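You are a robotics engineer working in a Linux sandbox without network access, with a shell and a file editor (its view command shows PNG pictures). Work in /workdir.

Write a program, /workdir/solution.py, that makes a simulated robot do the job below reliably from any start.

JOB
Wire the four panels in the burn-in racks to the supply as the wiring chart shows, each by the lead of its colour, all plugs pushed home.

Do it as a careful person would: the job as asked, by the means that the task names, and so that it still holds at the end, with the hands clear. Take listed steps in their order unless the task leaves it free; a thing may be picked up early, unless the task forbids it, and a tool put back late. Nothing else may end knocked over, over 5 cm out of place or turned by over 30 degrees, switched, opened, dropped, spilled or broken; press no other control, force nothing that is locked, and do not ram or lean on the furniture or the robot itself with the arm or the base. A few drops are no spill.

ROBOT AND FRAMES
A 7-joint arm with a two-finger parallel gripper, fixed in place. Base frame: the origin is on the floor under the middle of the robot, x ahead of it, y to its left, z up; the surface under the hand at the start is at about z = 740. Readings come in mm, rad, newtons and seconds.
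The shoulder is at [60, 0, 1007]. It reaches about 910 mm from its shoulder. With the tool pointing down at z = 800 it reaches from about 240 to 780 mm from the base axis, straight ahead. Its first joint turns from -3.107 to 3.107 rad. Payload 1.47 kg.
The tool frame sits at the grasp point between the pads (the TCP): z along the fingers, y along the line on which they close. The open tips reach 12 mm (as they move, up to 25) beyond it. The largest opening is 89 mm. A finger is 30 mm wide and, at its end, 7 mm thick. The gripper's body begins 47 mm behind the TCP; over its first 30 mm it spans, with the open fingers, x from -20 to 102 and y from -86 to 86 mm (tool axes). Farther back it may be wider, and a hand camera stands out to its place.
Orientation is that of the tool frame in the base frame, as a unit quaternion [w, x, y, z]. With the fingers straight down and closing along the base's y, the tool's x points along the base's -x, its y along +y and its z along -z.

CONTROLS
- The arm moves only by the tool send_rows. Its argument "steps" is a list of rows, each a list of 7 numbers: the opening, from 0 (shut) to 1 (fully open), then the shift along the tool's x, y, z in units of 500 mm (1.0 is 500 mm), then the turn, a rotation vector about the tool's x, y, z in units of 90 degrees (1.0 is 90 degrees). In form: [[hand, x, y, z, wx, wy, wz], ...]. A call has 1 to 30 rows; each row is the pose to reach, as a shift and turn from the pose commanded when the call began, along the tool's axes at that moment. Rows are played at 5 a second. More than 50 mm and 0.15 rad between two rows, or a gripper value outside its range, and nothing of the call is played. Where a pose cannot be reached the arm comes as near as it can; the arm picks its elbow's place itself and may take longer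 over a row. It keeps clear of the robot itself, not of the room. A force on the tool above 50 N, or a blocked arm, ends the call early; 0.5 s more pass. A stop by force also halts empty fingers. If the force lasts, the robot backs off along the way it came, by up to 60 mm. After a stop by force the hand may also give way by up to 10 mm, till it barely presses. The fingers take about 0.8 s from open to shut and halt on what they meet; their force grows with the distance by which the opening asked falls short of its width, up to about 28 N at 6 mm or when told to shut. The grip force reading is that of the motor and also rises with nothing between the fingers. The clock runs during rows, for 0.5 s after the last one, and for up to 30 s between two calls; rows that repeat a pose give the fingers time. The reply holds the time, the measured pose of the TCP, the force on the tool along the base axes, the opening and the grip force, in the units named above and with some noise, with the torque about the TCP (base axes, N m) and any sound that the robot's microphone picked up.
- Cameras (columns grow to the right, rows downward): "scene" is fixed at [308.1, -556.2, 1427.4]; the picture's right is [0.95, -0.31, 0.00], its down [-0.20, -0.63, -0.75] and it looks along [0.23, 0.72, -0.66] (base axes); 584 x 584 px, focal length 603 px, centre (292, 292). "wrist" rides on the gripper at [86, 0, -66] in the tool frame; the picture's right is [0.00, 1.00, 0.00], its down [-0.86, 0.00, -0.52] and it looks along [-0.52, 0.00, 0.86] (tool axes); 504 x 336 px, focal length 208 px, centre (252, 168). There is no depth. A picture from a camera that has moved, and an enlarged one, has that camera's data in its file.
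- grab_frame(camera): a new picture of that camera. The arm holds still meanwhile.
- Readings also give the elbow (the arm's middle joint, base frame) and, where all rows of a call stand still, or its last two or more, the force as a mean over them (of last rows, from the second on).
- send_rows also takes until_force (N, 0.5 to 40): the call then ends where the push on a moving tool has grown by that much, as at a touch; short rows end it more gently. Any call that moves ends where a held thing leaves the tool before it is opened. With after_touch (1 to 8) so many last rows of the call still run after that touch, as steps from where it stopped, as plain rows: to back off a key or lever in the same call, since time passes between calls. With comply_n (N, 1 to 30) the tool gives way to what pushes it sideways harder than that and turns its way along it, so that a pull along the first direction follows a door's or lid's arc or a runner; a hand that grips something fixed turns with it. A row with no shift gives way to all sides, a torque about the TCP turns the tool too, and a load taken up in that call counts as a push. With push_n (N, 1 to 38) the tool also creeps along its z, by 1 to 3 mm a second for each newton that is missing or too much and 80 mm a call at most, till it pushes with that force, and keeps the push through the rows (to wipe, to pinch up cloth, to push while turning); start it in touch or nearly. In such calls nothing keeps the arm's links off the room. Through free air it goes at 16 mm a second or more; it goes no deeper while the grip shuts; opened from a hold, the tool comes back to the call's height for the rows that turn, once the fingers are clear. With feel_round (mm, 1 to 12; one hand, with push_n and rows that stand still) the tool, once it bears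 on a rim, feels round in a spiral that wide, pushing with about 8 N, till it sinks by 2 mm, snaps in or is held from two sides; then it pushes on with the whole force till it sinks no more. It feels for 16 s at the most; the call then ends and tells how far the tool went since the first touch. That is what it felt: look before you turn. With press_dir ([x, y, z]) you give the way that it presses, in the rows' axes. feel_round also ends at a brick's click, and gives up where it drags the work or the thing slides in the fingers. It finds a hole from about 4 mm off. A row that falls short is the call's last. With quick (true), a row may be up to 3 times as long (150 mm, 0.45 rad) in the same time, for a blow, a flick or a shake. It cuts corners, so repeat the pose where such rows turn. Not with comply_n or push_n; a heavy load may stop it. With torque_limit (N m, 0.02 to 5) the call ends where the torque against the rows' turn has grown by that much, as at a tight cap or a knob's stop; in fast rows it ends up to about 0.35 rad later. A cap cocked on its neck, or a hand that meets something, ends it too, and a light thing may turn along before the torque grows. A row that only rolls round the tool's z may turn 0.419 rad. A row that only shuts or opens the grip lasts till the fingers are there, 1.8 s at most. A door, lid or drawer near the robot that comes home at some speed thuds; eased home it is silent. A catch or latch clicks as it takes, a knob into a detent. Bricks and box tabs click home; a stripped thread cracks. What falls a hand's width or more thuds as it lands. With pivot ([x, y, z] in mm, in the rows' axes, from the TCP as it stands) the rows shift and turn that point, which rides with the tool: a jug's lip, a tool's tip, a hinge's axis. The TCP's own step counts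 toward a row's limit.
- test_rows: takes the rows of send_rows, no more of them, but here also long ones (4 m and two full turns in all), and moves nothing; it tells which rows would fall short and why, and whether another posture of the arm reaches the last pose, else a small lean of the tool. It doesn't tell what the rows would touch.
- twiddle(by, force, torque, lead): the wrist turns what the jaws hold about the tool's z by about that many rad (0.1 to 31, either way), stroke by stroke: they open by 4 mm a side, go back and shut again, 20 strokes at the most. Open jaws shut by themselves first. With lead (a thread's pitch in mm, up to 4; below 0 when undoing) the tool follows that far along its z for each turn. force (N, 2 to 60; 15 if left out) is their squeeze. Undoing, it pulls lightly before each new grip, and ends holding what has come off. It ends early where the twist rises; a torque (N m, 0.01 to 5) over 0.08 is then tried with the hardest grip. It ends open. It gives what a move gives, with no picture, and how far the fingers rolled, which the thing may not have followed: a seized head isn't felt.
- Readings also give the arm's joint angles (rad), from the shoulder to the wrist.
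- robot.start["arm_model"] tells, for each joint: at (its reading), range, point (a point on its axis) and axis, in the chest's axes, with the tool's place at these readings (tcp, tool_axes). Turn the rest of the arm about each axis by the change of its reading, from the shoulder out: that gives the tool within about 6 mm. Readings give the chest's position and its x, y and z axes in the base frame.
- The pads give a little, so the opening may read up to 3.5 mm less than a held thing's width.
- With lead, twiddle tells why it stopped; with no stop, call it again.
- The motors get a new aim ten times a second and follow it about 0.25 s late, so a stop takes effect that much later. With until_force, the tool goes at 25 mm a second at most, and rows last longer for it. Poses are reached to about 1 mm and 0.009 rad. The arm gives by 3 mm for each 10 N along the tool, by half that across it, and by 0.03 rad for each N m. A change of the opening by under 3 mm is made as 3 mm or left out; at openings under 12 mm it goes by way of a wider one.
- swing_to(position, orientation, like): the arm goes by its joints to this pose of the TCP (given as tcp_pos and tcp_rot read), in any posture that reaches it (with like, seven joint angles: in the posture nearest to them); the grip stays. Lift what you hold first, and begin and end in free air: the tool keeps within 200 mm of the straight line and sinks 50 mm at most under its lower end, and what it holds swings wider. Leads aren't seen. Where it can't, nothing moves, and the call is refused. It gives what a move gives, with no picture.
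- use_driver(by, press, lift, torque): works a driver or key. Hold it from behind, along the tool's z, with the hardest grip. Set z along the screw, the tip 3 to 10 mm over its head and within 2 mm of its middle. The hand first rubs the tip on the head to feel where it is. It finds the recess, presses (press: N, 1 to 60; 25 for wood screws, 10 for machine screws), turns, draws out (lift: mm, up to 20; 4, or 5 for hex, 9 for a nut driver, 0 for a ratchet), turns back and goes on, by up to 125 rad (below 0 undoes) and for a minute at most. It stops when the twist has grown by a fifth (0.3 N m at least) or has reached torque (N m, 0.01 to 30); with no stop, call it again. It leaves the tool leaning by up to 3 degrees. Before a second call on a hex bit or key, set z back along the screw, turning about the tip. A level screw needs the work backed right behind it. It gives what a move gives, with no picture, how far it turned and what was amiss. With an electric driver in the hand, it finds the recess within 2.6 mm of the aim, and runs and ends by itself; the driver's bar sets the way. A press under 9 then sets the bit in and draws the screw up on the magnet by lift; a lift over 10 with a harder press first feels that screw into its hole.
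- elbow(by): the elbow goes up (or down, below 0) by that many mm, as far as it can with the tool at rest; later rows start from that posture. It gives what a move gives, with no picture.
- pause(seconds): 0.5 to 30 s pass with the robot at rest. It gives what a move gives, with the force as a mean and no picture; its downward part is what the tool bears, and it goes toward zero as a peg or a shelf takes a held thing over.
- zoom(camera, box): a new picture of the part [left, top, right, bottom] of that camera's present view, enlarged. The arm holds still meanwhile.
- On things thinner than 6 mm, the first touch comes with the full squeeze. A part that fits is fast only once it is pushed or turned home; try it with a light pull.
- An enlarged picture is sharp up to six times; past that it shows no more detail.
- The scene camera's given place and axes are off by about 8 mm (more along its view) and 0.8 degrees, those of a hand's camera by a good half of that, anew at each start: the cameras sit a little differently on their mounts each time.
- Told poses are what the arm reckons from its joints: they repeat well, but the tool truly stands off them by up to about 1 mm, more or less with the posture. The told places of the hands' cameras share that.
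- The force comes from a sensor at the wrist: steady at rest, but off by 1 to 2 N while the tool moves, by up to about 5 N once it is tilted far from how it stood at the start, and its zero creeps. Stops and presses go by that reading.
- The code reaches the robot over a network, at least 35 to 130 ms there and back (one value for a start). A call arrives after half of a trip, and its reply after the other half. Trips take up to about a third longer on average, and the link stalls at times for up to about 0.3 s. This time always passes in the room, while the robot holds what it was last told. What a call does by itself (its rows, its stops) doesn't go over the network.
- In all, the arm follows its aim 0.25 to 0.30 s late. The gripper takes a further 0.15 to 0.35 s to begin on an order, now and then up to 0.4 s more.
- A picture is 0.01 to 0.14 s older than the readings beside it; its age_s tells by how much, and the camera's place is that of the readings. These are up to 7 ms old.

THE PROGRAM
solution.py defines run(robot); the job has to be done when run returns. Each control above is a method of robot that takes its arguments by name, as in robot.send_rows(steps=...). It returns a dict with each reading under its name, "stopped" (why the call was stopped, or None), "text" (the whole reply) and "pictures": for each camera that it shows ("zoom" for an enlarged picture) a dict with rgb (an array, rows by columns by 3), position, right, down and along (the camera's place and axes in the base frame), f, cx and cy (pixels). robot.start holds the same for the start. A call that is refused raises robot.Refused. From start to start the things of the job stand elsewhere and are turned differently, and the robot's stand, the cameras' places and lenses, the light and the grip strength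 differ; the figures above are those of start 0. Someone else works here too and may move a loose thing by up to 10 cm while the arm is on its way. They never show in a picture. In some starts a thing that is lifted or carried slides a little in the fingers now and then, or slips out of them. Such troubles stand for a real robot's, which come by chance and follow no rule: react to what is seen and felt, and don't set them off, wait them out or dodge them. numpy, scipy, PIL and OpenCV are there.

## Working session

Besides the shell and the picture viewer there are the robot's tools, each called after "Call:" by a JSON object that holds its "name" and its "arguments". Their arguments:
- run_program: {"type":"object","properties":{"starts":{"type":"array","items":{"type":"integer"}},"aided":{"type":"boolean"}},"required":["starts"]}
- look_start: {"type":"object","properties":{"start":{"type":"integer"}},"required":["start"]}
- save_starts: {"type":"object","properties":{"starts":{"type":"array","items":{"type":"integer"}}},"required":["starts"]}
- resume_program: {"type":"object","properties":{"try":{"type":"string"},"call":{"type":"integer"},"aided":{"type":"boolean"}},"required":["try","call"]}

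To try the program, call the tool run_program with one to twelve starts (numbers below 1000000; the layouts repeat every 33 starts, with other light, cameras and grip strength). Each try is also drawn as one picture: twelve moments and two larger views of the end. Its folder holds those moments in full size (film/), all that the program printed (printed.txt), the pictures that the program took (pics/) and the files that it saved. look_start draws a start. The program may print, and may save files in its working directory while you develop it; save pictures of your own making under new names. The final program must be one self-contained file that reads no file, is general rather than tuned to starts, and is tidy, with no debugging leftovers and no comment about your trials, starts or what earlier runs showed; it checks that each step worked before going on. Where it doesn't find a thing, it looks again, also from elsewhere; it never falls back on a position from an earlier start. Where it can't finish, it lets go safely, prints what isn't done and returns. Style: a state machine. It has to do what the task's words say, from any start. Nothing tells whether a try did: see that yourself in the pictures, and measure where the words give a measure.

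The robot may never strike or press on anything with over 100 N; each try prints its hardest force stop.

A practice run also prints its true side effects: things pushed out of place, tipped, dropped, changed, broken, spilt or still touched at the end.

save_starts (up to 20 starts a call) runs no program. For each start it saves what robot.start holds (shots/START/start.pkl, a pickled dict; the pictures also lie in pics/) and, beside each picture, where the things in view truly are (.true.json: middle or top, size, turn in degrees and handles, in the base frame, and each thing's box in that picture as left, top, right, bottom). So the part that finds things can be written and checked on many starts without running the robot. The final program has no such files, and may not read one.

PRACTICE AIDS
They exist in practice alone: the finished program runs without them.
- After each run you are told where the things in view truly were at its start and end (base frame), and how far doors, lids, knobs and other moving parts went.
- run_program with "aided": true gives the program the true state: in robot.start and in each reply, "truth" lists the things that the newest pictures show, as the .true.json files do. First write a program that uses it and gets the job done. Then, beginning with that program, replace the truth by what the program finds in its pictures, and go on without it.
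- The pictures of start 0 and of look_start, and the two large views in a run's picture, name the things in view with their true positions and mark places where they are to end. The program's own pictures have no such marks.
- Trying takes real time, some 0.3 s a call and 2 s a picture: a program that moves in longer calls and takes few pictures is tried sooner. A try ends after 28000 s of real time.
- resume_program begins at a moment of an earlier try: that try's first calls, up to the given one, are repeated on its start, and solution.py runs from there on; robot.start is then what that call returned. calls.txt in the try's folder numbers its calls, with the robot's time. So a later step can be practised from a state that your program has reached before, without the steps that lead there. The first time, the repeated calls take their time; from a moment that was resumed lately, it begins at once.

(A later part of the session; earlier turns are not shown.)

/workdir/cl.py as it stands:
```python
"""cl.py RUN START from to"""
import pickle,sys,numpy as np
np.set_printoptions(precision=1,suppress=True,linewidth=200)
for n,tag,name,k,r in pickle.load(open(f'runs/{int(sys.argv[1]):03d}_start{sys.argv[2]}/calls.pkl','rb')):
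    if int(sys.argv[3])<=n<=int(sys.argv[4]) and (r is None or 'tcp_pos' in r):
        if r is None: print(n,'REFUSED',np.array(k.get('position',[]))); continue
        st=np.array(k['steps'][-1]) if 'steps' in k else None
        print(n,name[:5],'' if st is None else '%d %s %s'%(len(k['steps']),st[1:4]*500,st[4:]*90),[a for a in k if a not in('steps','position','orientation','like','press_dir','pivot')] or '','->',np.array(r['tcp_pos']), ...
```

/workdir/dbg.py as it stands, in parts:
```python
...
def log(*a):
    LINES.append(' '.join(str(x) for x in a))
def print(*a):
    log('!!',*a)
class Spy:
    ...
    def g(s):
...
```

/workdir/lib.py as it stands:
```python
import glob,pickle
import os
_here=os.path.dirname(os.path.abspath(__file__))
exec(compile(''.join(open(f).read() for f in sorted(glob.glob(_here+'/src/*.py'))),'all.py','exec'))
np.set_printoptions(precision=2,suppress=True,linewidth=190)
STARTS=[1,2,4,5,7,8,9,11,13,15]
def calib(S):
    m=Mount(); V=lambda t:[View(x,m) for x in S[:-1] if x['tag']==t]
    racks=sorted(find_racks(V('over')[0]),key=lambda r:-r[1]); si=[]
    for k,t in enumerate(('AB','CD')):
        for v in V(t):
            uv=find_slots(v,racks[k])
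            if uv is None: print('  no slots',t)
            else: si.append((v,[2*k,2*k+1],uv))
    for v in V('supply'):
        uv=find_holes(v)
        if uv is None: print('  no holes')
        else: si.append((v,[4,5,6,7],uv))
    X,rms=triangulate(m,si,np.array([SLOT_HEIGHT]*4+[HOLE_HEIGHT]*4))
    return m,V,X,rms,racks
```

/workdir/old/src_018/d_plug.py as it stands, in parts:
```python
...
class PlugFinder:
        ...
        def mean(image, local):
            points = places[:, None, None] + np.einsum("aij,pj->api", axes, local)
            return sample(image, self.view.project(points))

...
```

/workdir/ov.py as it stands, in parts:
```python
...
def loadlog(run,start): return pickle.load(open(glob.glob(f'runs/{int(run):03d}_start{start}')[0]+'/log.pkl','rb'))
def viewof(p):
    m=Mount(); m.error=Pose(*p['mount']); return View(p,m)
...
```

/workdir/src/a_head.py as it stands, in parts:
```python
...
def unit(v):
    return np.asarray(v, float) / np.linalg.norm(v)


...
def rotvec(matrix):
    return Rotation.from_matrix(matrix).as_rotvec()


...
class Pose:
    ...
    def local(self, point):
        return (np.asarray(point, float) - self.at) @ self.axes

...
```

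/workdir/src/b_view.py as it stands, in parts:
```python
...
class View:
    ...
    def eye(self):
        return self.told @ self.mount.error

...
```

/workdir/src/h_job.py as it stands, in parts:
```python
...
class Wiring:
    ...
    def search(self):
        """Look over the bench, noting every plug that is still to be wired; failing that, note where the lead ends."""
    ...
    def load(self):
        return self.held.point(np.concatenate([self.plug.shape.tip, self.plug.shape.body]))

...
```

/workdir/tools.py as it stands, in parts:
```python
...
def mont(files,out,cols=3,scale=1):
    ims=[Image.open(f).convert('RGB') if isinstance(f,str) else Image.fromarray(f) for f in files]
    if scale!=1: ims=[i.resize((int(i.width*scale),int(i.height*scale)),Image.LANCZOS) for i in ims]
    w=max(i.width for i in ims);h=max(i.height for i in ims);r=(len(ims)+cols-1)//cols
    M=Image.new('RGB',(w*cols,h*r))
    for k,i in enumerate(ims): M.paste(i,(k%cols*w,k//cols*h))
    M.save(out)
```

```bash
cd /workdir; for a in "0 446 449" "11 395 398" "2 361 364" "4 396 411"; do echo "== $a"; python cl.py 27 $a | cut -c1-150; done; python - <<'E'
from ov import *
ims=[]
for s,n in((0,446),(11,395),(2,361),(4,396),(1,405),(5,320),(8,640),(9,690)):
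    L=loadlog(27,s); ps=[p for p in L if p['n']<=n and p['tag']=='carry']; p=ps[-1]
    im=np.asarray(p['rgb'],np.float32); im=(255*np.clip(im/np.percentile(im,99.5),0,1)**0.7).astype(np.uint8)
    im=cv2.resize(im,(420,280)); cv2.putText(im,'%d %d %s'%(s,p['n'],p['task'][-7:]),(4,16),0,0.5,(0,255,255)); ims.append(im)
mont(ims,'v/a.png',4)
E
```

```text
== 0 446 449
446 send_ 1 [ -9.7   5.8 -17.9] [0. 0. 0.]  -> [ 685.9 -106.5  798.5] [ 5.1 -1.1 -8.1] 15.2 snap 
447 send_ 3 [0. 0. 0.] [0. 0. 0.]  -> [ 685.9 -106.6  798.6] [-0.7 -0.2 -0.5] 26.8  
448 send_ 26 [   0.   -0. -130.] [0. 0. 0.] ['until_force'] -> [686.3 -50.6 921.8] [ 0.1  0.5 -1.2] 27.3 pop 
449 swing   -> [672.  -37.2 917.7] [ 0.7  0.8 -1.3] 27.3  
== 11 395 398
395 send_ 1 [ -5.5   4.3 -11. ] [0. 0. 0.]  -> [ 684.9 -107.2  799.7] [ 1.6 -1.8  1. ] 14.7  
396 send_ 3 [0. 0. 0.] [0. 0. 0.]  -> [ 684.5 -106.7  799.5] [-1.  -0.3  1.5] 26.7  
397 send_ 26 [   0.   -0. -130.] [0. 0. 0.] ['until_force'] -> [681.3 -51.2 916.2] [-0.2 -0.4  1.1] 26.7 pop 
398 swing   -> [656.6  -9.1 917.5] [ 0.  -0.3  1.3] 26.7  
== 2 361 364
361 send_ 1 [0. 0. 0.] [0. 0. 0.]  -> [ 683.9 -156.9  798.7] [ 1.1 -1.2  0.2] 15.2  
362 send_ 3 [0. 0. 0.] [0. 0. 0.]  -> [ 683.8 -156.9  798.8] [ 0.3 -0.8 -0.1] 27.0  
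363 send_ 26 [  -0.    0. -130.] [0. 0. 0.] ['until_force'] -> [ 677.8 -103.3  916.7] [ 1.  -1.  -0.5] 27.0  
364 swing   -> [648.1 -52.6 912.5] [1.2 0.2 0.5] 27.0  
== 4 396 411
396 send_ 1 [-9.  -3.6 -6.4] [0. 0. 0.]  -> [685.4 370.5 797.7] [1.1 1.3 1.9] 14.7  
397 send_ 3 [0. 0. 0.] [0. 0. 0.]  -> [685.4 370.8 798. ] [-0.3  0.8 -0.2] 26.9  
398 send_ 26 [ -37.9    0.1 -112.6] [0. 0. 0.] ['until_force'] -> [684.5 370.7 826.5] [ 0.8  0.7 -0.7] 26.9  stopped in row 8: the force on the tool c
399 send_ 6 [ 6.5 -0.9  5.5] [ 0.  -0.1  0. ]  -> [686.8 370.6 817.8] [ 0.6  1.4 -0.2] 26.9  
400 send_ 23 [-22.8   0.  -99.5] [0. 0. 0.] ['until_force'] -> [686.  370.6 817.4] [ 0.   1.5 -0.8] 26.9  stopped in row 3: the force on the tool chan
401 send_ 6 [-0.5  0.6 -0.3] [0.4 0.2 0.2]  -> [685.2 370.8 819.2] [ 1.3  2.2 -1.3] 26.9  
402 send_ 23 [-22.8   0.  -99.5] [0. 0. 0.] ['until_force'] -> [685.3 370.8 819.6] [ 0.   0.8 -1. ] 26.9  stopped in row 4: the force on the tool chan
403 send_ 6 [ 1.3 -0.1  0.9] [-0.2  0.1 -0. ]  -> [685.7 370.6 817.7] [ 1.1  2.5 -1.1] 26.9  
404 send_ 23 [-22.8   0.  -99.5] [0. 0. 0.] ['until_force'] -> [685.5 370.6 817.7] [ 0.7  1.9 -1.2] 26.9  stopped in row 3: the force on the tool chan
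405 send_ 6 [-0.3  0.1 -0.2] [-0.1  0.1  0.1]  -> [685.3 370.7 818.5] [ 1.1  3.  -0.4] 26.9  
406 send_ 23 [-22.8   0.  -99.5] [0. 0. 0.] ['until_force'] -> [685.1 370.9 819. ] [0.6 2.7 1.1] 26.9  stopped in row 3: the force on the tool chang
407 send_ 6 [ 0.9 -0.3  0.5] [ 0.1 -0.3 -0. ]  -> [686.  370.7 817.5] [ 2.3  3.4 -0.1] 26.9  
408 send_ 3 [0. 0. 0.] [0. 0. 0.]  -> [685.7 370.7 817.6] [ 1.6  3.  -0.1] 26.9  
409 send_ 3 [-22.9   0.  -19.4] [0. 0. 0.] ['until_force'] -> [685.8 370.3 841.4] [ 0.8  2.4 -2.6] 26.9  stopped in row 3: the force on the tool chang
410 send_ 8 [-11.9  52.7 -47.8] [0. 0. 0.] ['until_force'] -> [679.7 370.3 843.7] [ 0.7  1.9 -2. ] 26.9  stopped in row 2: the force on the tool chang
411 swing   -> [679.1 370.8 962. ] [-0.1 -0.4 -1.2] 26.9 pop 
```

View /workdir/v/a.png

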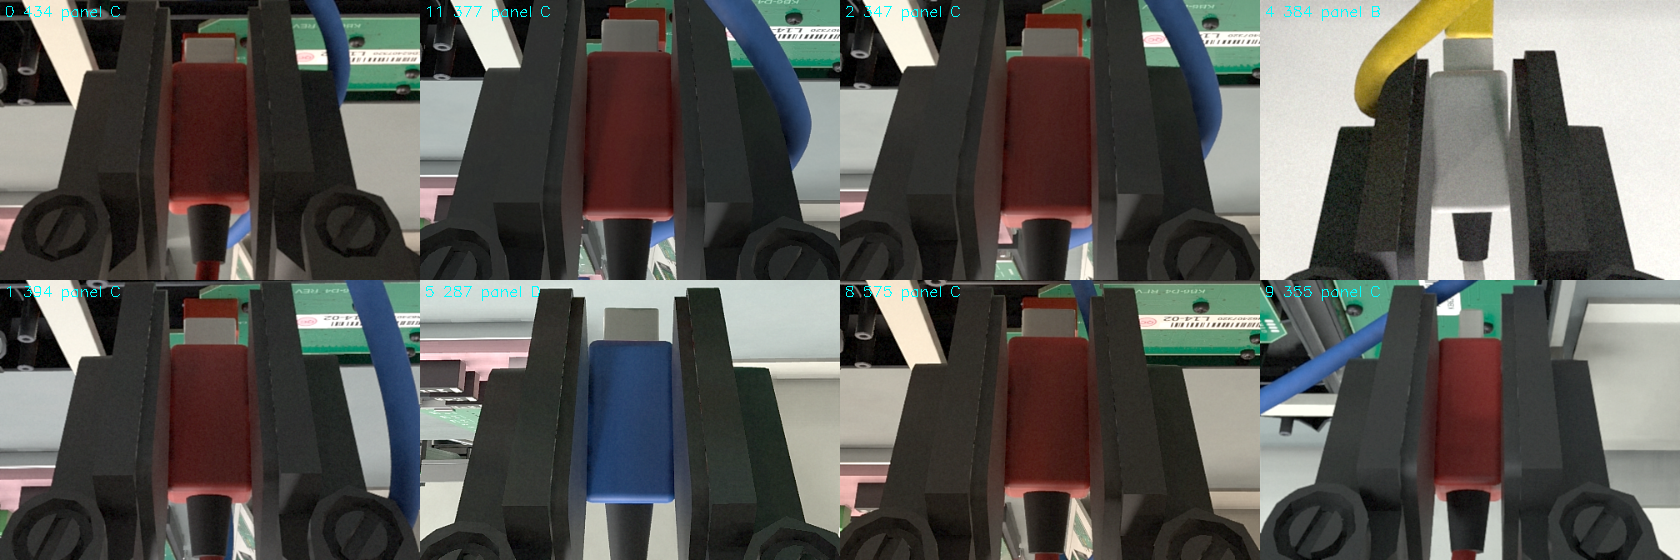

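```bash
cd /workdir; grep -A22 "^#17[0-9] locate yellow lead to panel" runs/027_start9/log.txt | cut -c1-120| head -24; python cl.py 27 9 195 222 | cut -c1-140; grep -B9 -A6 "^#243" runs/027_start0/log.txt | cut -c1-120;  python cl.py 27 0 262 282 | cut -c1-140
```

```text
#174 locate yellow lead to panel A
      fit#180 flat 15.0 0.55 1.00 [ 0.   0.  -0.6] [ 0.1 -0.2  0.1]
      fit#180 flat 12.0 0.47 1.00 [ 0.1 -1.1 -0.9] [16.5 -3.5 -3.5]
   at [525.1 460.5 746. ] yaw 80 ([525.0, 459.0, 746.0], -32.0) 15.0 tilt 60
#181 grasp 
      fit#185 flat 15.0 0.50 1.00 [-0.2  0.1 -0. ] [-0.  -0.  -0.1]
      fit#189 flat 15.0 0.48 1.00 [ -2.2  -0.6 -11.7] [-0.  -9.3 -0.8]
   width 14.8
#189 carry 
      fit#194 flat 15.0 0.49 1.00 [ -2.8   0.8 -13.2] [  0.  -11.7   0.3]
#194 insert 
      press [ 4.7 -0.7  7.8] [ 0.  -0.  -0.1] []
      #213 ['the tool went since the first touch: [2.5, -11.4, -0.5]'] [0.4 1.  0.  1.1 0.6 0.9 1.7]
      felt [ 5.   2.3 19.2] [0.1 0.7 0.6] []
      press2 [ 5.1  1.4 19.7] [0.1 0.6 0.5] []
!! insert: the plug did not snap in; it stayed -5.3 mm short
#221 recover 
#233 search blue lead to panel D
#247 locate blue lead to panel D
      fit#253 flat 15.0 0.29 1.00 [-0.2  0.9 -0.2] [11.4  4.5  1.9]
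      fit#253 flat 12.0 0.45 1.00 [ 0.2 -0.  -0.6] [0.1 0.  0.1]
   at [ 504.6 -228.2  747.5] yaw -93 ([504.0, -228.0, 747.0], 177.0) 12.0 tilt 65
#254 grasp 
195 send_ 3 [11.   0.  19.1] [0. 0. 0.]  -> [685.8 416.  811.4] [-0.2  0.3  0.1] 14.8  
196 send_ 1 [0.8 0.1 1.8] [0. 0. 0.]  -> [685.5 415.9 809.4] [-0.6  0.3  0.1] 14.8  
197 send_ 1 [ 0.8 -0.1  1.9] [0. 0. 0.]  -> [685.7 416.9 806.8] [-0.6  0.1  0. ] 14.8  
198 send_ 1 [ 1.4 -0.   1.5] [0. 0. 0.]  -> [685.8 416.5 805.2] [-0.4  0.1 -0.1] 14.8  
199 send_ 1 [1.1 0.1 1.7] [0. 0. 0.]  -> [685.6 416.1 802.9] [-0.6  0.4  0.1] 14.8  
200 send_ 1 [ 0.9 -0.1  1.8] [0. 0. 0.]  -> [686.  416.  801.4] [-0.4 -0.1  0.9] 14.8  
201 send_ 1 [0.8 0.2 1.8] [0. 0. 0.]  -> [686.1 416.  801.3] [-1.6 -0.6  3.1] 14.8  
202 send_ 1 [0.8 0.3 1.8] [0. 0. 0.]  -> [686.  416.  801.3] [-1.8 -1.8  5.1] 14.8  
203 send_ 1 [2.4 0.6 2.7] [0. 0. 0.]  -> [686.  415.9 801.1] [-1.9 -1.3  7.9] 14.8  
204 send_ 1 [2.2 0.6 2.8] [0. 0. 0.]  -> [686.1 416.1 800.9] [-3.1 -1.4 11.6] 14.8  
205 send_ 1 [2.3 1.  2.7] [0. 0. 0.]  -> [685.9 416.3 800.8] [-2.2 -1.4 14.1] 14.8  
206 send_ 1 [2.3 0.7 2.7] [0. 0. 0.]  -> [686.  415.8 800.4] [-2.7 -1.9 16.5] 14.8  
207 send_ 1 [2.4 0.9 2.7] [0. 0. 0.]  -> [686.  413.2 797.8] [-3.9 -5.5 19.2] 15.2  
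208 send_ 1 [3.5 1.3 2. ] [0. 0. 0.]  -> [685.9 412.9 797.4] [-2.  -3.8 21.2] 15.2  
209 send_ 1 [3.  0.6 2.3] [0. 0. 0.]  -> [685.6 408.9 792.9] [-2.  -4.7 20.8] 15.2  
210 send_ 1 [3.3 0.6 2.2] [0. 0. 0.]  -> [685.5 408.9 792.9] [-2.  -4.1 24.6] 15.2  
211 send_ 1 [3.1 0.6 2.3] [0. 0. 0.]  -> [685.5 408.9 792.8] [-1.6 -1.8 27.5] 15.2  
212 send_ 1 [-15.4  -7.1 -22.4] [0. 0. 0.]  -> [685.  408.5 793.5] [-0.1  0.7  1.2] 14.8  
213 send_ 3 [0. 0. 0.] [0. 0. 0.] ['push_n', 'feel_round'] -> [687.9 397.  792.9] [2.8 3.1 7.7] 14.8  
214 send_ 1 [ 0.9 -1.   3.5] [0. 0. 0.]  -> [687.9 397.  792.9] [-1.4 -0.7 12.3] 14.8  
215 send_ 1 [2.1 0.5 2.8] [0. 0. 0.]  -> [687.9 397.  792.9] [-1.7 -0.1 15.3] 14.8  
216 send_ 1 [1.9 0.6 2.9] [0. 0. 0.]  -> [687.9 397.  792.9] [-3.1 -1.7 20. ] 15.2  
217 send_ 1 [2.4 1.1 2.6] [0. 0. 0.]  -> [687.8 397.  792.8] [-3.2 -1.4 22.8] 15.2  
218 send_ 1 [2.3 1.1 2.7] [0. 0. 0.]  -> [687.7 396.9 792.8] [-3.2 -1.5 26.6] 15.2  
219 send_ 1 [2.3 1.1 2.7] [0. 0. 0.]  -> [687.7 396.9 792.8] [-3.6 -1.2 29.3] 15.2  
220 send_ 1 [2.2 1.2 2.7] [0. 0. 0.]  -> [687.6 396.8 792.9] [-3.4 -1.4 32.9] 15.2  
221 send_ 1 [-14.   -4.2 -20.2] [0. 0. 0.]  -> [687.  396.5 792.8] [2.8 3.  7.4] 14.8  
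222 send_ 1 [-3.4 -1.1 -3.8] [0. 0. 0.]  -> [686.1 396.1 793. ] [0.7 1.4 2.8] 14.8  
      fit#223 flat 15.0 0.54 1.00 [ 0.2 -0.2 -0.6] [-0.8 -1.4  0.8]
      fit#223 flat 12.0 0.52 1.00 [ 0.2 -0.  -2.1] [13.4 -1.3  3.8]
   at [538.8 435.9 746. ] yaw 114 ([538.0, 434.0, 746.0], -59.0) 15.0 tilt 55
#224 grasp 
      fit#233 flat 15.0 0.54 1.00 [0.6 0.4 0. ] [0.  0.  0.2]
      fit#237 flat 15.0 0.40 0.88 [ 1.3 -1.1 -2.5] [ 0.  -0.3  0.2]
   width 15.2
#237 carry 
      fit#243 flat 15.0 0.42 0.00 [1.1 0.3 3.4] [-0.  -8.2 -0.4]
#243 insert 
      press [-6.8  0.7  0.4] [0.1 0.1 0.1] []
      #258 ['the tool went since the first touch: [-7.4, 5.5, 0.1]'] [0.4 1.  0.1 1.2 0.7 0.8 1.5]
      felt [-6.8 -6.6 -5.1] [ 0.5 -0.2  0.4] []
      press2 [-6.6 -6.8 -4.9] [0.6 0.  0.5] []
!! insert: the plug did not snap in; it stayed 6.6 mm short
#266 recover 
262 send_ 1 [2.6 0.7 2.4] [0. 0. 0.]  -> [680.  387.7 804.4] [-5.  -3.2 21.2] 14.7  
263 send_ 1 [2.8 1.2 2.3] [0. 0. 0.]  -> [679.6 387.5 804.1] [-3.9 -2.8 24.3] 14.7  
264 send_ 1 [2.6 0.8 2.4] [0. 0. 0.]  -> [679.6 387.3 804. ] [-4.  -2.5 27.4] 14.7  
265 send_ 1 [2.5 0.8 2.5] [0. 0. 0.]  -> [679.5 387.2 803.9] [-4.2 -2.7 31.1] 14.7  
266 send_ 1 [-18.1  -4.3 -16. ] [0. 0. 0.]  -> [679.9 387.9 804.6] [ 0.5 -1.5  6.9] 14.7  
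267 send_ 1 [-2.6 -0.8 -4.3] [0. 0. 0.]  -> [678.8 387.8 804.9] [-0.5 -2.1  2.8] 14.7  
268 send_ 1 [-2.4 -0.5 -4.4] [0. 0. 0.]  -> [678.5 388.5 809.1] [-1.6 -1.5 -0.2] 14.7  
269 send_ 1 [-2.6 -0.1 -4.3] [0. 0. 0.]  -> [679.3 388.  814.8] [-1.5 -1.5 -0.1] 14.7  
270 send_ 1 [-2.6 -0.1 -4.3] [0. 0. 0.]  -> [679.7 388.  819.6] [-1.3 -1.9  0.1] 14.7  
271 send_ 1 [-2.5 -0.2 -4.4] [0. 0. 0.]  -> [678.9 387.  824.8] [-1.4 -1.7 -0.1] 14.7  
272 send_ 1 [-2.5 -0.1 -4.3] [0. 0. 0.]  -> [679.8 386.5 830. ] [-1.1 -1.7 -0.1] 14.7  
273 send_ 1 [-2.5 -0.2 -4.3] [0. 0. 0.]  -> [679.2 386.7 835.1] [-1.3 -1.6 -0.2] 14.7  
274 send_ 1 [0.4 2.1 4.4] [0. 0. 0.]  -> [677.5 388.6 831.1] [-1.1 -1.9  0.1] 14.7  
275 send_ 3 [0. 0. 0.] [0. 0. 0.]  -> [677.2 388.5 830.7] [-1.3 -1.5  0.1] 27.9  
276 send_ 3 [-17.2  -0.2 -24.6] [0. 0. 0.] ['until_force'] -> [677.7 388.8 860.8] [-1.7 -2.  -0.1] 27.9  
277 send_ 8 [  1.6  51.6 -50.3] [0. 0. 0.] ['until_force'] -> [625.3 358.7 901.1] [-1.3 -1.7  0.3] 27.9  
278 swing   -> [625.2 359.5 950.6] [-0.7 -1.4  0.7] 27.9  
279 swing   -> [534.9 109.4 910.7] [-0.3 -0.2 -0.2] 27.9  
280 swing   -> [ 440.7 -118.7  951. ] [-0.5  0.8 -0.9] 27.9  
281 swing   -> [ 441.3 -119.   835.3] [-0.2  0.9 -0.8] 27.9  
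282 send_ 3 [0. 0. 0.] [0. 0. 0.]  -> [ 441.  -118.1  834.8] [-0.3  0.4 -0.6] 88.4  
```

```bash
cd /workdir; cat > t17.py <<'E'
from ov import *
def cases(runs=(22,27)):
  for run in runs:
    for d in sorted(glob.glob(f'runs/{run:03d}_start*')):
        s=d.split('start')[1]
        for p in loadlog(run,s):
            if p['held'] is None or p['tag'] not in('grasp','carry') or 'fits' not in p: continue
            f=p['fits'][-1]; col=p['task'].split()[0]; t=p['truth'].get('%s %s plug'%(f[0],col))
            if not t: continue
            E=Pose(f[2],f[3]); F=Pose(f[4],f[5])
            yield run,s,p,f,col,t,E,F
if __name__=='__main__':
  rows=[]
  for run,s,p,f,col,t,E,F in cases():
    tr=E.local(t['centre']); tl=t['tilt']; et=np.degrees(np.arccos(np.clip(-E.axes[2,0],-1,1)))
    ray=E.axes.T@unit(E.at-viewof(p).eye.at); perp=np.array([-ray[2],0,ray[0]]); d=E.local(F.at)
    rows.append((run,int(s),p['n'],f[0][0],col[0],p['tag'][0],tr[0],tr[2],tl-et,tr@perp,d@perp,tr@ray,d@ray,np.degrees(rotvec(E.axes.T@F.axes))[1],f[6],f[7]))
  big=[r for r in rows if np.hypot(r[6],r[7])>2.6 or abs(r[8])>6 or abs(r[10])>1.5 or abs(r[12])>5]
  print(len(rows)); print('run s n  true dx dz tilt | perp true fit | ray true fit | pitch fit, contrast col')
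  for r in big: print('%d %2d %3d %s%s%s  %5.1f %5.1f %4.0f | %5.1f %5.1f | %5.1f %5.1f | %4.0f %.2f %.2f'%r)
  for k in 'rf':
    a=np.array([r[6:] for r in rows if r not in big and r[3]==k]); print(k,len(a),'mean',a.mean(0),'\n   sd',a.std(0))
E
python t17.py
```

```text
231
run s n  true dx dz tilt | perp true fit | ray true fit | pitch fit, contrast col
22  0  63 ryc   -0.1  -0.5   -0 |   0.3   1.7 |   0.4   1.3 |   -1 0.46 1.00
22  0 244 fwc   -1.1   0.5    1 |  -1.0  -0.4 |  -0.6   5.9 |   -2 0.44 0.00
22  1  95 rwc    2.8   0.7   -0 |   1.6   1.8 |  -2.4   0.4 |   -1 0.43 0.05
22  1 196 rbc   -1.3  -1.5    5 |  -0.6  -2.6 |   1.9   7.4 |  -10 0.38 1.00
22  2 125 rrc    1.1   0.2   -0 |   0.7   1.7 |  -0.8   1.0 |   -0 0.51 1.00
22  2 226 fwg   -0.4   0.0    0 |  -0.4   0.3 |  -0.1   6.8 |    7 0.41 0.28
22  2 276 fbc   -2.6  -1.2    1 |  -2.6  -1.0 |   1.2   3.0 |    0 0.46 1.00
22  2 386 frc   -2.5   0.4   -0 |  -2.3   0.3 |  -1.1   6.8 |   -2 0.48 1.00
22  4 129 rrg    0.1   0.1    0 |   0.0  -4.1 |  -0.1   7.3 |   -7 0.38 0.39
22  4 273 fwc   -0.9   0.3   -0 |  -0.9  -0.8 |  -0.4   6.8 |   -2 0.43 0.00
22  4 601 frg    0.2   0.1    0 |   0.3   1.7 |  -0.1   4.6 |   -2 0.41 1.00
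22  4 606 frc   -0.2  -0.3    3 |  -0.3   1.5 |   0.2   4.8 |   -3 0.43 0.97
22  5 185 rbg    1.3  -0.0   -0 |   0.9  -0.1 |  -0.9   6.7 |   -2 0.42 1.00
22  5 269 fwc   -1.7   0.9    1 |  -1.6   0.4 |  -1.0   5.1 |   -7 0.41 0.00
22  5 418 frg   -1.7   0.2   -0 |  -1.6   1.0 |  -0.6   7.1 |   -0 0.42 1.00
22  7 191 fyg   -0.7  -4.2   10 |  -1.2  -0.9 |   4.1   6.2 |    1 0.45 1.00
22  7 196 fyc   -0.4  -3.7   10 |  -0.8  -0.1 |   3.7   6.0 |   -5 0.45 1.00
22  7 233 fwc    1.2   2.0    1 |   1.4   1.9 |  -1.8  -0.8 |   -7 0.44 0.00
22  7 274 fbg   -3.0  -5.2   16 |  -3.5  -0.6 |   4.9   6.9 |   -7 0.42 1.00
22  7 279 fbc   -1.7  -3.7   17 |  -2.0  -1.4 |   3.5  10.5 |   -9 0.49 1.00
22  7 335 fbg   -3.1   0.1    0 |  -3.1   0.4 |  -0.4   2.9 |    6 0.43 1.00
22  7 340 fbc   -2.3   1.5   -0 |  -2.2  -1.0 |  -1.7   2.6 |   -1 0.43 1.00
22  7 369 frg   -2.4   0.3    0 |  -2.3   1.3 |  -1.0   7.1 |   -3 0.41 1.00
27  0  89 rwg   -0.0   0.6   -0 |  -0.4  -2.9 |  -0.5   0.5 |    6 0.35 0.08
27  0 243 fwc   -1.2   0.4   -0 |  -1.1   1.6 |  -0.6  -3.2 |   -8 0.42 0.00
27  0 299 fbc   -1.3   0.8    1 |  -1.1   0.1 |  -1.1   5.6 |   -8 0.44 0.66
27  0 385 fwc   -1.8   0.9    1 |  -1.7   0.8 |  -1.1  -5.2 |    5 0.38 0.00
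27  0 434 frc   -1.5  -0.2   -0 |  -1.5   0.8 |  -0.3   7.0 |  -10 0.47 0.70
27  0 616 fbg   -2.8  -0.7    6 |  -2.6  -0.8 |   1.2   8.9 |   -3 0.41 1.00
27  0 683 fbg   -2.5   1.5  -13 |  -1.7  -0.5 |  -2.3   0.6 |   14 0.44 1.00
27  0 688 fbc   -1.6   2.4   13 |  -0.6  -0.0 |  -2.8   4.1 |   11 0.40 1.00
27  1  63 ryc    2.3   0.5    1 |   1.3   1.7 |  -1.9   0.2 |   -0 0.52 1.00
27  1 322 fbg   -1.4  -3.0   10 |  -1.7  -0.9 |   2.8   4.8 |    1 0.36 0.95
27  1 327 fbc   -1.5  -4.0   10 |  -2.0  -1.0 |   3.8   6.3 |   -8 0.44 1.00
27  1 394 frc   -1.8  -0.1    1 |  -1.7  -0.1 |  -0.4   6.7 |   -5 0.42 1.00
27 11  94 rwc    0.1  -0.3   -0 |   0.3  -6.7 |   0.2   6.7 |    1 0.33 0.00
27 11 211 rrc    0.2  -0.6   -3 |   0.5  -2.8 |   0.4   6.8 |   -7 0.44 0.97
27 11 279 fwg   -2.6  -0.3    0 |  -2.6   0.2 |   0.0   3.5 |   -5 0.36 0.83
27 11 284 fwc   -1.7   1.4    1 |  -1.6   1.9 |  -1.5  -4.7 |   -7 0.34 0.00
27 11 372 frg   -0.4   1.2    3 |  -0.1   2.3 |  -1.3   9.1 |   -7 0.44 1.00
27  2  58 ryg   -0.7   0.1   -0 |  -0.6  -0.1 |   0.4   5.4 |   -2 0.45 1.00
27  2  93 rwc   -0.6  -0.2    0 |  -0.3   0.2 |   0.5   5.3 |   -1 0.42 0.00
27  2 125 rrc    0.8  -0.6   -0 |   1.0   1.8 |  -0.1   3.0 |    1 0.49 1.00
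27  2 193 fyg   -0.3  -0.2    0 |  -0.3   0.4 |   0.1   5.6 |   -1 0.46 1.00
27  2 236 fwg   -0.8   0.1    0 |  -0.8   0.0 |  -0.2   5.2 |    8 0.41 0.15
27  2 279 fbc   -3.4   0.3   -0 |  -3.4  -0.8 |  -0.3   6.5 |    0 0.49 1.00
27  2 347 frc   -1.7   0.4   -0 |  -1.6   0.5 |  -0.9   7.1 |   -3 0.48 1.00
27  4 254 fbg   -1.0   0.3   -0 |  -0.9   0.6 |  -0.5   5.9 |   -2 0.42 1.00
27  4 333 frc   -0.7   0.4    1 |  -0.8  -0.4 |  -0.2   9.7 |    2 0.39 1.00
27  5  89 rwg    0.5  -0.5    0 |   0.7  -3.6 |   0.0   3.7 |   -8 0.31 0.00
27  5 154 rbg   -0.0   0.7    1 |  -0.5  -1.5 |  -0.5   5.3 |   -9 0.42 0.94
27  5 235 fwg   -1.2  -0.3    0 |  -1.2  -0.3 |   0.2   9.0 |    5 0.39 0.48
27  5 321 frg   -1.0  -0.2    0 |  -1.0  -0.1 |   0.1   5.5 |    8 0.47 1.00
27  8 152 rrg    0.4  -0.1    0 |   0.3  -1.7 |  -0.2   2.7 |  -12 0.43 0.82
27  8 270 rwg    1.0  -0.3    1 |   0.9  -1.5 |  -0.4   7.3 |   -1 0.39 0.21
27  8 275 rwc    1.2  -0.5    1 |   1.2  -5.1 |  -0.4   8.5 |  -14 0.36 0.00
27  8 421 rbc    0.6  -0.0    1 |   0.4  -1.2 |  -0.4   6.8 |   -3 0.40 0.99
27  8 465 fyc   -1.9  -0.8    1 |  -2.0  -1.3 |   0.6   6.6 |   -1 0.43 1.00
27  8 570 frg   -0.3   0.0    0 |  -0.2   0.2 |  -0.1   6.0 |   -8 0.38 1.00
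27  8 575 frc    0.2  -0.5    3 |   0.1   1.6 |   0.6   6.0 |   -5 0.44 1.00
27  9  59 ryc    1.7  -0.6    0 |   1.7   1.5 |  -0.7   1.7 |    0 0.50 0.97
27  9  85 rwg    1.6  -0.4    0 |   1.5   1.8 |  -0.7  14.3 |   -6 0.26 0.34
27  9  90 rwc    2.4   0.4   -0 |   1.6   2.1 |  -1.8  -3.6 |   -5 0.44 0.04
27  9 121 rrc   -0.4   0.6   -2 |  -0.7  -4.0 |  -0.2   4.2 |    8 0.41 0.80
27  9 153 rbc   -0.3  -0.3    0 |  -0.1  -0.7 |   0.4   5.0 |   -1 0.46 0.99
27  9 189 fyg   -3.7 -11.0   18 |  -6.1  -4.8 |   9.9  10.9 |   -9 0.48 1.00
27  9 194 fyc   -4.2 -10.2   18 |  -6.4  -5.7 |   9.0  12.2 |  -12 0.49 1.00
r 93 mean [ 0.09 -0.03 -0.34  0.07 -0.02 -0.04  2.31 -1.89  0.47  0.74] 
   sd [0.81 0.42 1.1  0.63 0.62 0.66 1.56 3.3  0.03 0.35]
f 71 mean [-1.19  0.01  0.55 -1.18  0.2  -0.15  2.48 -0.73  0.44  0.85] 
   sd [0.62 0.41 1.28 0.61 0.42 0.43 1.3  3.99 0.04 0.3 ]
```

```bash
cd /workdir; awk '/^#1[0-9][0-9] locate white/{p=1} /^#27[0-9] /{p=0} p' runs/027_start8/log.txt | grep -v "fit#.* flat" | cut -c1-110 | head -42;  python cl.py 27 8 126 134 | cut -c1-140; python ov.py 27 8 124r 130 131r 181 | tail -1
```

```text
#119 locate white lead to channel 1
      fit#125 round 12.0 0.55 1.00 [-0.1  0.1  1.4] [ 3.3 -1.1  0.5]
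   crowded
   at [562.4 -88.2 747.4] yaw -86 ([563.0, -89.0, 746.0], -3.0) 12.0 tilt 0
#126 grasp 
      fit#130 round 12.0 0.50 0.89 [ 0.9 -0.  -0. ] [-0.  -0.  -0.3]
   width 0.0
!! grasp: the fingers closed to 0.0 mm
#133 recover 
#136 locate red lead to channel 4
      fit#143 round 12.0 0.45 1.00 [-0.   0.1 -0.2] [0.9 0.6 0.2]
   at [442.4 352.5 746. ] yaw 94 ([443.0, 353.0, 746.0], 6.0) 12.0 tilt 0
#144 grasp 
      fit#148 round 12.0 0.45 0.93 [ 0.1 -0.1  0. ] [ 0.  -0.   0.1]
      fit#152 round 12.0 0.43 0.82 [-3.1 -0.3 -0.9] [ -0.  -11.5   0.4]
   width 11.6
#152 carry 
      fit#157 round 12.0 0.46 0.91 [-1.8  1.  -0.4] [ 0.  -7.4  0.3]
#157 insert 
      press [ 0.2 -0.6 -0.7] [-0.   0.   0.1] ['snap']
#168 release 
#170 locate white lead to channel 1
      fit#176 round 12.0 0.56 1.00 [-0.3  0.   0.1] [ 0.5  2.5 -0.5]
   crowded
   at [562.5 -88.7 746. ] yaw -86 ([563.0, -89.0, 746.0], -156.0) 12.0 tilt 0
#177 grasp 
      fit#181 round 12.0 0.55 0.90 [-0.7 -0.3  0. ] [-0.   0.  -0.3]
   width 0.0
!! grasp: the fingers closed to 0.0 mm
#184 recover 
#187 locate blue lead to channel 2
      fit#196 round 12.0 0.44 1.00 [-0.1 -0.   0.3] [13.5  0.6 -0.1]
   crowded
   at [534.3 305.3 746. ] yaw 90 ([535.0, 305.0, 746.0], 1.0) 12.0 tilt 0
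#197 grasp 
      fit#201 round 12.0 0.36 0.90 [-0.5 -0.2 -0. ] [ 0.  -0.  -0.4]
   width 3.3
!! grasp: the fingers closed to 3.3 mm
#203 recover 
#206 locate white lead to channel 1
      fit#215 round 12.0 0.55 1.00 [-0.3  0.1  0.7] [3.4 0.6 0.4]
   crowded
127 send_ 3 [0. 0. 0.] [0. 0. 0.]  -> [648.7 -34.4 835.3] [-0.1  0.2 -0.1] 23.8  
128 swing   -> [561.7 -80.6 810.9] [0.3 0.1 0.1] 23.8  
129 send_ 2 [ 0.  0. 26.] [0. 0. 0.]  -> [561.8 -80.5 784.8] [0.1 0.1 0.1] 23.8  
131 send_ 5 [ 0.  0. 14.] [0. 0. 0.] ['until_force'] -> [562.3 -80.2 772.7] [-0.4 -0.1  0.1] 23.8  stopped in row 5: the force on the tool c
132 send_ 1 [ 0.   0.  -0.8] [0. 0. 0.]  -> [562.2 -80.4 773.7] [-0.5  0.1 -0.2] 23.8  
133 send_ 3 [0. 0. 0.] [0. 0. 0.]  -> [562.3 -80.2 775.2] [-0.2  0.2  2.5] 0.0  
134 send_ 3 [0. 0. 0.] [0. 0. 0.]  -> [562.3 -80.3 773.6] [0. 0. 0.] 28.1  
```

View /workdir/v/a.png

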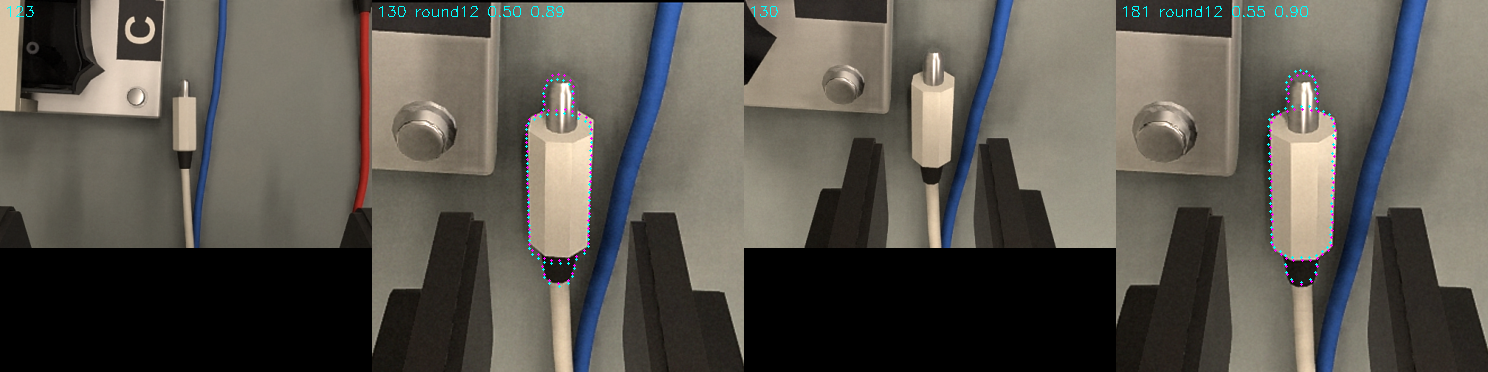

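```bash
cd /workdir; cat > t18.py <<'E'
import glob,re,sys,pickle,numpy as np
for run in map(int,sys.argv[1:]):
  for d in sorted(glob.glob(f'runs/{run:03d}_start*')):
    t=open(d+'/log.txt').read(); C={c[0]:c for c in pickle.load(open(d+'/calls.pkl','rb'))}
    for m in re.finditer(r'^#\d+ locate (.*?)\n(.*?)(?=^#\d+ (?:locate|search|inspect)|\Z)',t,re.S|re.M):
        b=m[2]; g=re.search(r'#(\d+) grasp',b)
        if not g: continue
        cr='crowded' in b; felt='felt' in b; bad=re.findall(r'!! (.{0,45})',b); lay='lay_down' in b
        if cr or felt or bad or lay:
            n=int(g[1]); z=next((C[k][4]['tcp_pos'][2] for k in range(n,n+16) if k in C and C[k][2]=='send_rows' and C[k][3]['steps'][0][0]==0),0)
            print(run,d.split('start')[1],n,re.sub(r' lead to \w+ ','',m[1]),'CROWDED'*cr,'z',z,re.search(r'(\d+)\.0 tilt (\w+)',b).groups(),re.findall(r'width ([\d.]+)',b),re.findall(r'press (\[.*?\])',b),re.findall(r'felt (\[.*?\])',b),'LAY'*lay,bad[:1] or '')
E
python t18.py 22 27 | sed "s/'//g; s/  */ /g" | cut -c1-170
```

```text
22 0 52 yellow3 CROWDED z 770.0 (12, 0) [12.1] [[-1.6 -0.3 1.1]] [] 
22 0 115 red4 CROWDED z 769.7 (12, 0) [12.1] [[-0.6 -0.4 0.6]] [] 
22 0 187 yellowA z 767.1 (15, 55) [14.7] [[-5.7 -0.1 0.1]] [[-3. -1.1 0.2]] 
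22 1 186 blue2 CROWDED z 774.8 (12, 0) [11.5] [[-5. 0.3 -6.3]] [[4.6 8.1 8.2]] [insert: the plug did not snap in; it stayed -]
22 1 391 blueD CROWDED z 772.3 (15, 50) [14.7] [[1. 0.3 0. ]] [] 
22 1 425 redC z 765.7 (15, None) [14.7] [] [] LAY 
22 2 50 yellow3 CROWDED z 769.6 (12, 0) [11.8] [[-0.8 0.3 0.5]] [] 
22 2 112 red4 CROWDED z 769.6 (12, 0) [11.8] [[-2.1 0.1 0.4]] [] 
22 2 143 blue2 CROWDED z 770.2 (12, 0) [11.8] [[-1.7 -0.2 1.1]] [] 
22 2 218 whiteB z 765.7 (12, 60) [12.2] [[-6.5 -0.5 0.5]] [[-4.5 0.3 2. ]] 
22 2 262 blueD z 768.5 (12, 45) [12.2] [[-5.4 0.3 -0.1]] [[-2. -0.5 1.8]] LAY [insert: the plug did not snap in; it stayed 0]
22 2 324 blueD z 768.4 (15, 45) [15.2] [[-7. 0.6 0.5]] [[-0.6 1.1 0.7]] 
22 2 373 redC z 764.3 (15, 65) [15.2] [[-4.2 0.8 0.9]] [[0.2 1.2 1.1]] 
22 4 428 blueD CROWDED z 770.8 (15, 55) [14.7] [[ 2.1 0.8 -0.2]] [] 
22 5 113 white1 CROWDED z 769.5 (12, 0) [12.1] [[0.4 0.2 0.8]] [] 
22 7 79 white1 CROWDED z 770.0 (12, 0) [11.9] [[ 0.1 0.7 -0. ]] [] 
22 7 266 blueD z 767.0 (15, 55) [15.1] [[-1.3 -0.4 -0.1]] [[-1.7 0.1 -0.2]] LAY [insert: the plug did not snap in; it stayed -]
27 0 52 yellow3 CROWDED z 769.4 (12, 0) [12.1] [[-1.1 -0.3 1. ]] [] 
27 0 113 red4 CROWDED z 769.5 (12, 0) [12.1] [[-0.9 -0.3 0.7]] [] 
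27 0 224 whiteB z 766.8 (15, 55) [15.2] [[-6.8 0.7 0.4]] [[-6.8 -6.6 -5.1]] [insert: the plug did not snap in; it stayed 6]
27 0 371 whiteB z 767.1 (15, 55) [14.7] [[-5.5 0.2 0.4]] [[-2.6 -1. 0.3]] 
27 0 607 blueD z 772.5 (12, 40) [12.1] [[-6.1 -0.7 0.6]] [[-5.6 0.8 11.2]] LAY [insert: the plug did not snap in; it stayed 4]
27 0 670 blueD z 769.0 (12, 60) [12.1] [] [] [CAP]
27 1 173 blue2 z 766.1 (12, None) [12.0] [] [] LAY 
27 1 194 blue2 CROWDED z 773.1 (12, 0) [11.5] [[-0.4 -0. -0.6]] [] 
27 1 352 redC z 765.8 (15, None) [14.7] [] [] LAY 
27 11 114 red4 CROWDED z 769.9 (12, 0) [12.0] [] [] [carry: a move ended early: the held thing lef]
27 11 134 blue2 CROWDED z 770.1 (12, 0) [11.7] [[ 1.4 -0.2 -0.1]] [] 
27 11 174 red4 CROWDED z 769.7 (12, 0) [12.0] [] [] [carry: a move ended early: the held thing lef]
27 11 230 yellowA CROWDED z 771.2 (15, 55) [15.3] [[ 0.7 1.4 -0.2]] [] 
27 11 342 redC z 766.2 (15, None) [15.3] [] [] LAY 
27 11 363 redC z 764.8 (15, 65) [15.3] [[-7.7 0.1 0.3]] [[-4.7 -0.7 -1.8]] 
27 2 50 yellow3 CROWDED z 770.0 (12, 0) [11.8] [[-0.9 0.3 0.4]] [] 
27 2 112 red4 CROWDED z 769.6 (12, 0) [11.8] [[-1.9 -0.2 1.1]] [] 
27 2 143 blue2 CROWDED z 769.8 (12, 0) [11.8] [[-1.9 -0.1 0.9]] [] 
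27 2 265 blueD z 768.2 (15, 45) [15.2] [[-5.2 -0.8 0.8]] [[-2. 0.9 0.8]] 
27 2 306 redC z 765.9 (15, None) [15.2] [] [] LAY 
27 2 329 redC z 764.4 (15, 65) [14.8] [[-6. 0.8 0.8]] [[-0. 1.7 0.4]] 
27 4 246 blueD CROWDED z 769.0 (15, 65) [15.0] [[-1.9 0.7 0.9]] [] 
27 4 314 redC z 770.3 (12, 35) [11.9] [[-8.7 -0. -0.6]] [[-4.9 -1.6 -0.3]] 
27 4 366 whiteB CROWDED z 778.0 (15, 40) [14.7] [[1.3 0.5 1.3]] [] [release: a lead holds the hand back]
27 5 81 white1 CROWDED z 769.9 (12, 0) [11.6] [[0.3 0.4 0. ]] [] 
27 8 126 white1 CROWDED z 775.2 (12, 0) [0.0] [] [] [grasp: the fingers closed to 0.0 mm]
27 8 177 white1 CROWDED z 775.4 (12, 0) [0.0] [] [] [grasp: the fingers closed to 0.0 mm]
27 8 197 blue2 CROWDED z 774.9 (12, 0) [3.3] [] [] [grasp: the fingers closed to 3.3 mm]
27 8 216 white1 CROWDED z 775.4 (12, 0) [0.0] [] [] [grasp: the fingers closed to 0.0 mm]
27 8 262 white1 CROWDED z 769.6 (12, 0) [11.6] [[-0.6 -0.8 -0.3]] [] 
27 8 294 blue2 CROWDED z 769.9 (12, 0) [11.6] [] [] [carry: a move ended early: the held thing lef]
27 8 491 blueD CROWDED z 772.5 (12, 40) [11.9] [[-0.1 0.5 -0.2]] [] 
27 8 532 redC z 766.1 (15, None) [14.9] [] [] LAY 
27 8 557 redC z 764.7 (15, 65) [14.9] [[-7.2 0.1 0.9]] [[-4.3 0.3 -0.8]] 
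27 9 108 red4 CROWDED z 769.5 (12, 0) [11.6] [[-0.1 -0.8 0.5]] [] 
27 9 140 blue2 CROWDED z 769.8 (12, 0) [11.6] [[ 0.3 -0.9 0.4]] [] 
27 9 181 yellowA z 766.3 (15, 60) [14.8] [[ 4.7 -0.7 7.8]] [[ 5. 2.3 19.2]] [insert: the plug did not snap in; it stayed -]
```

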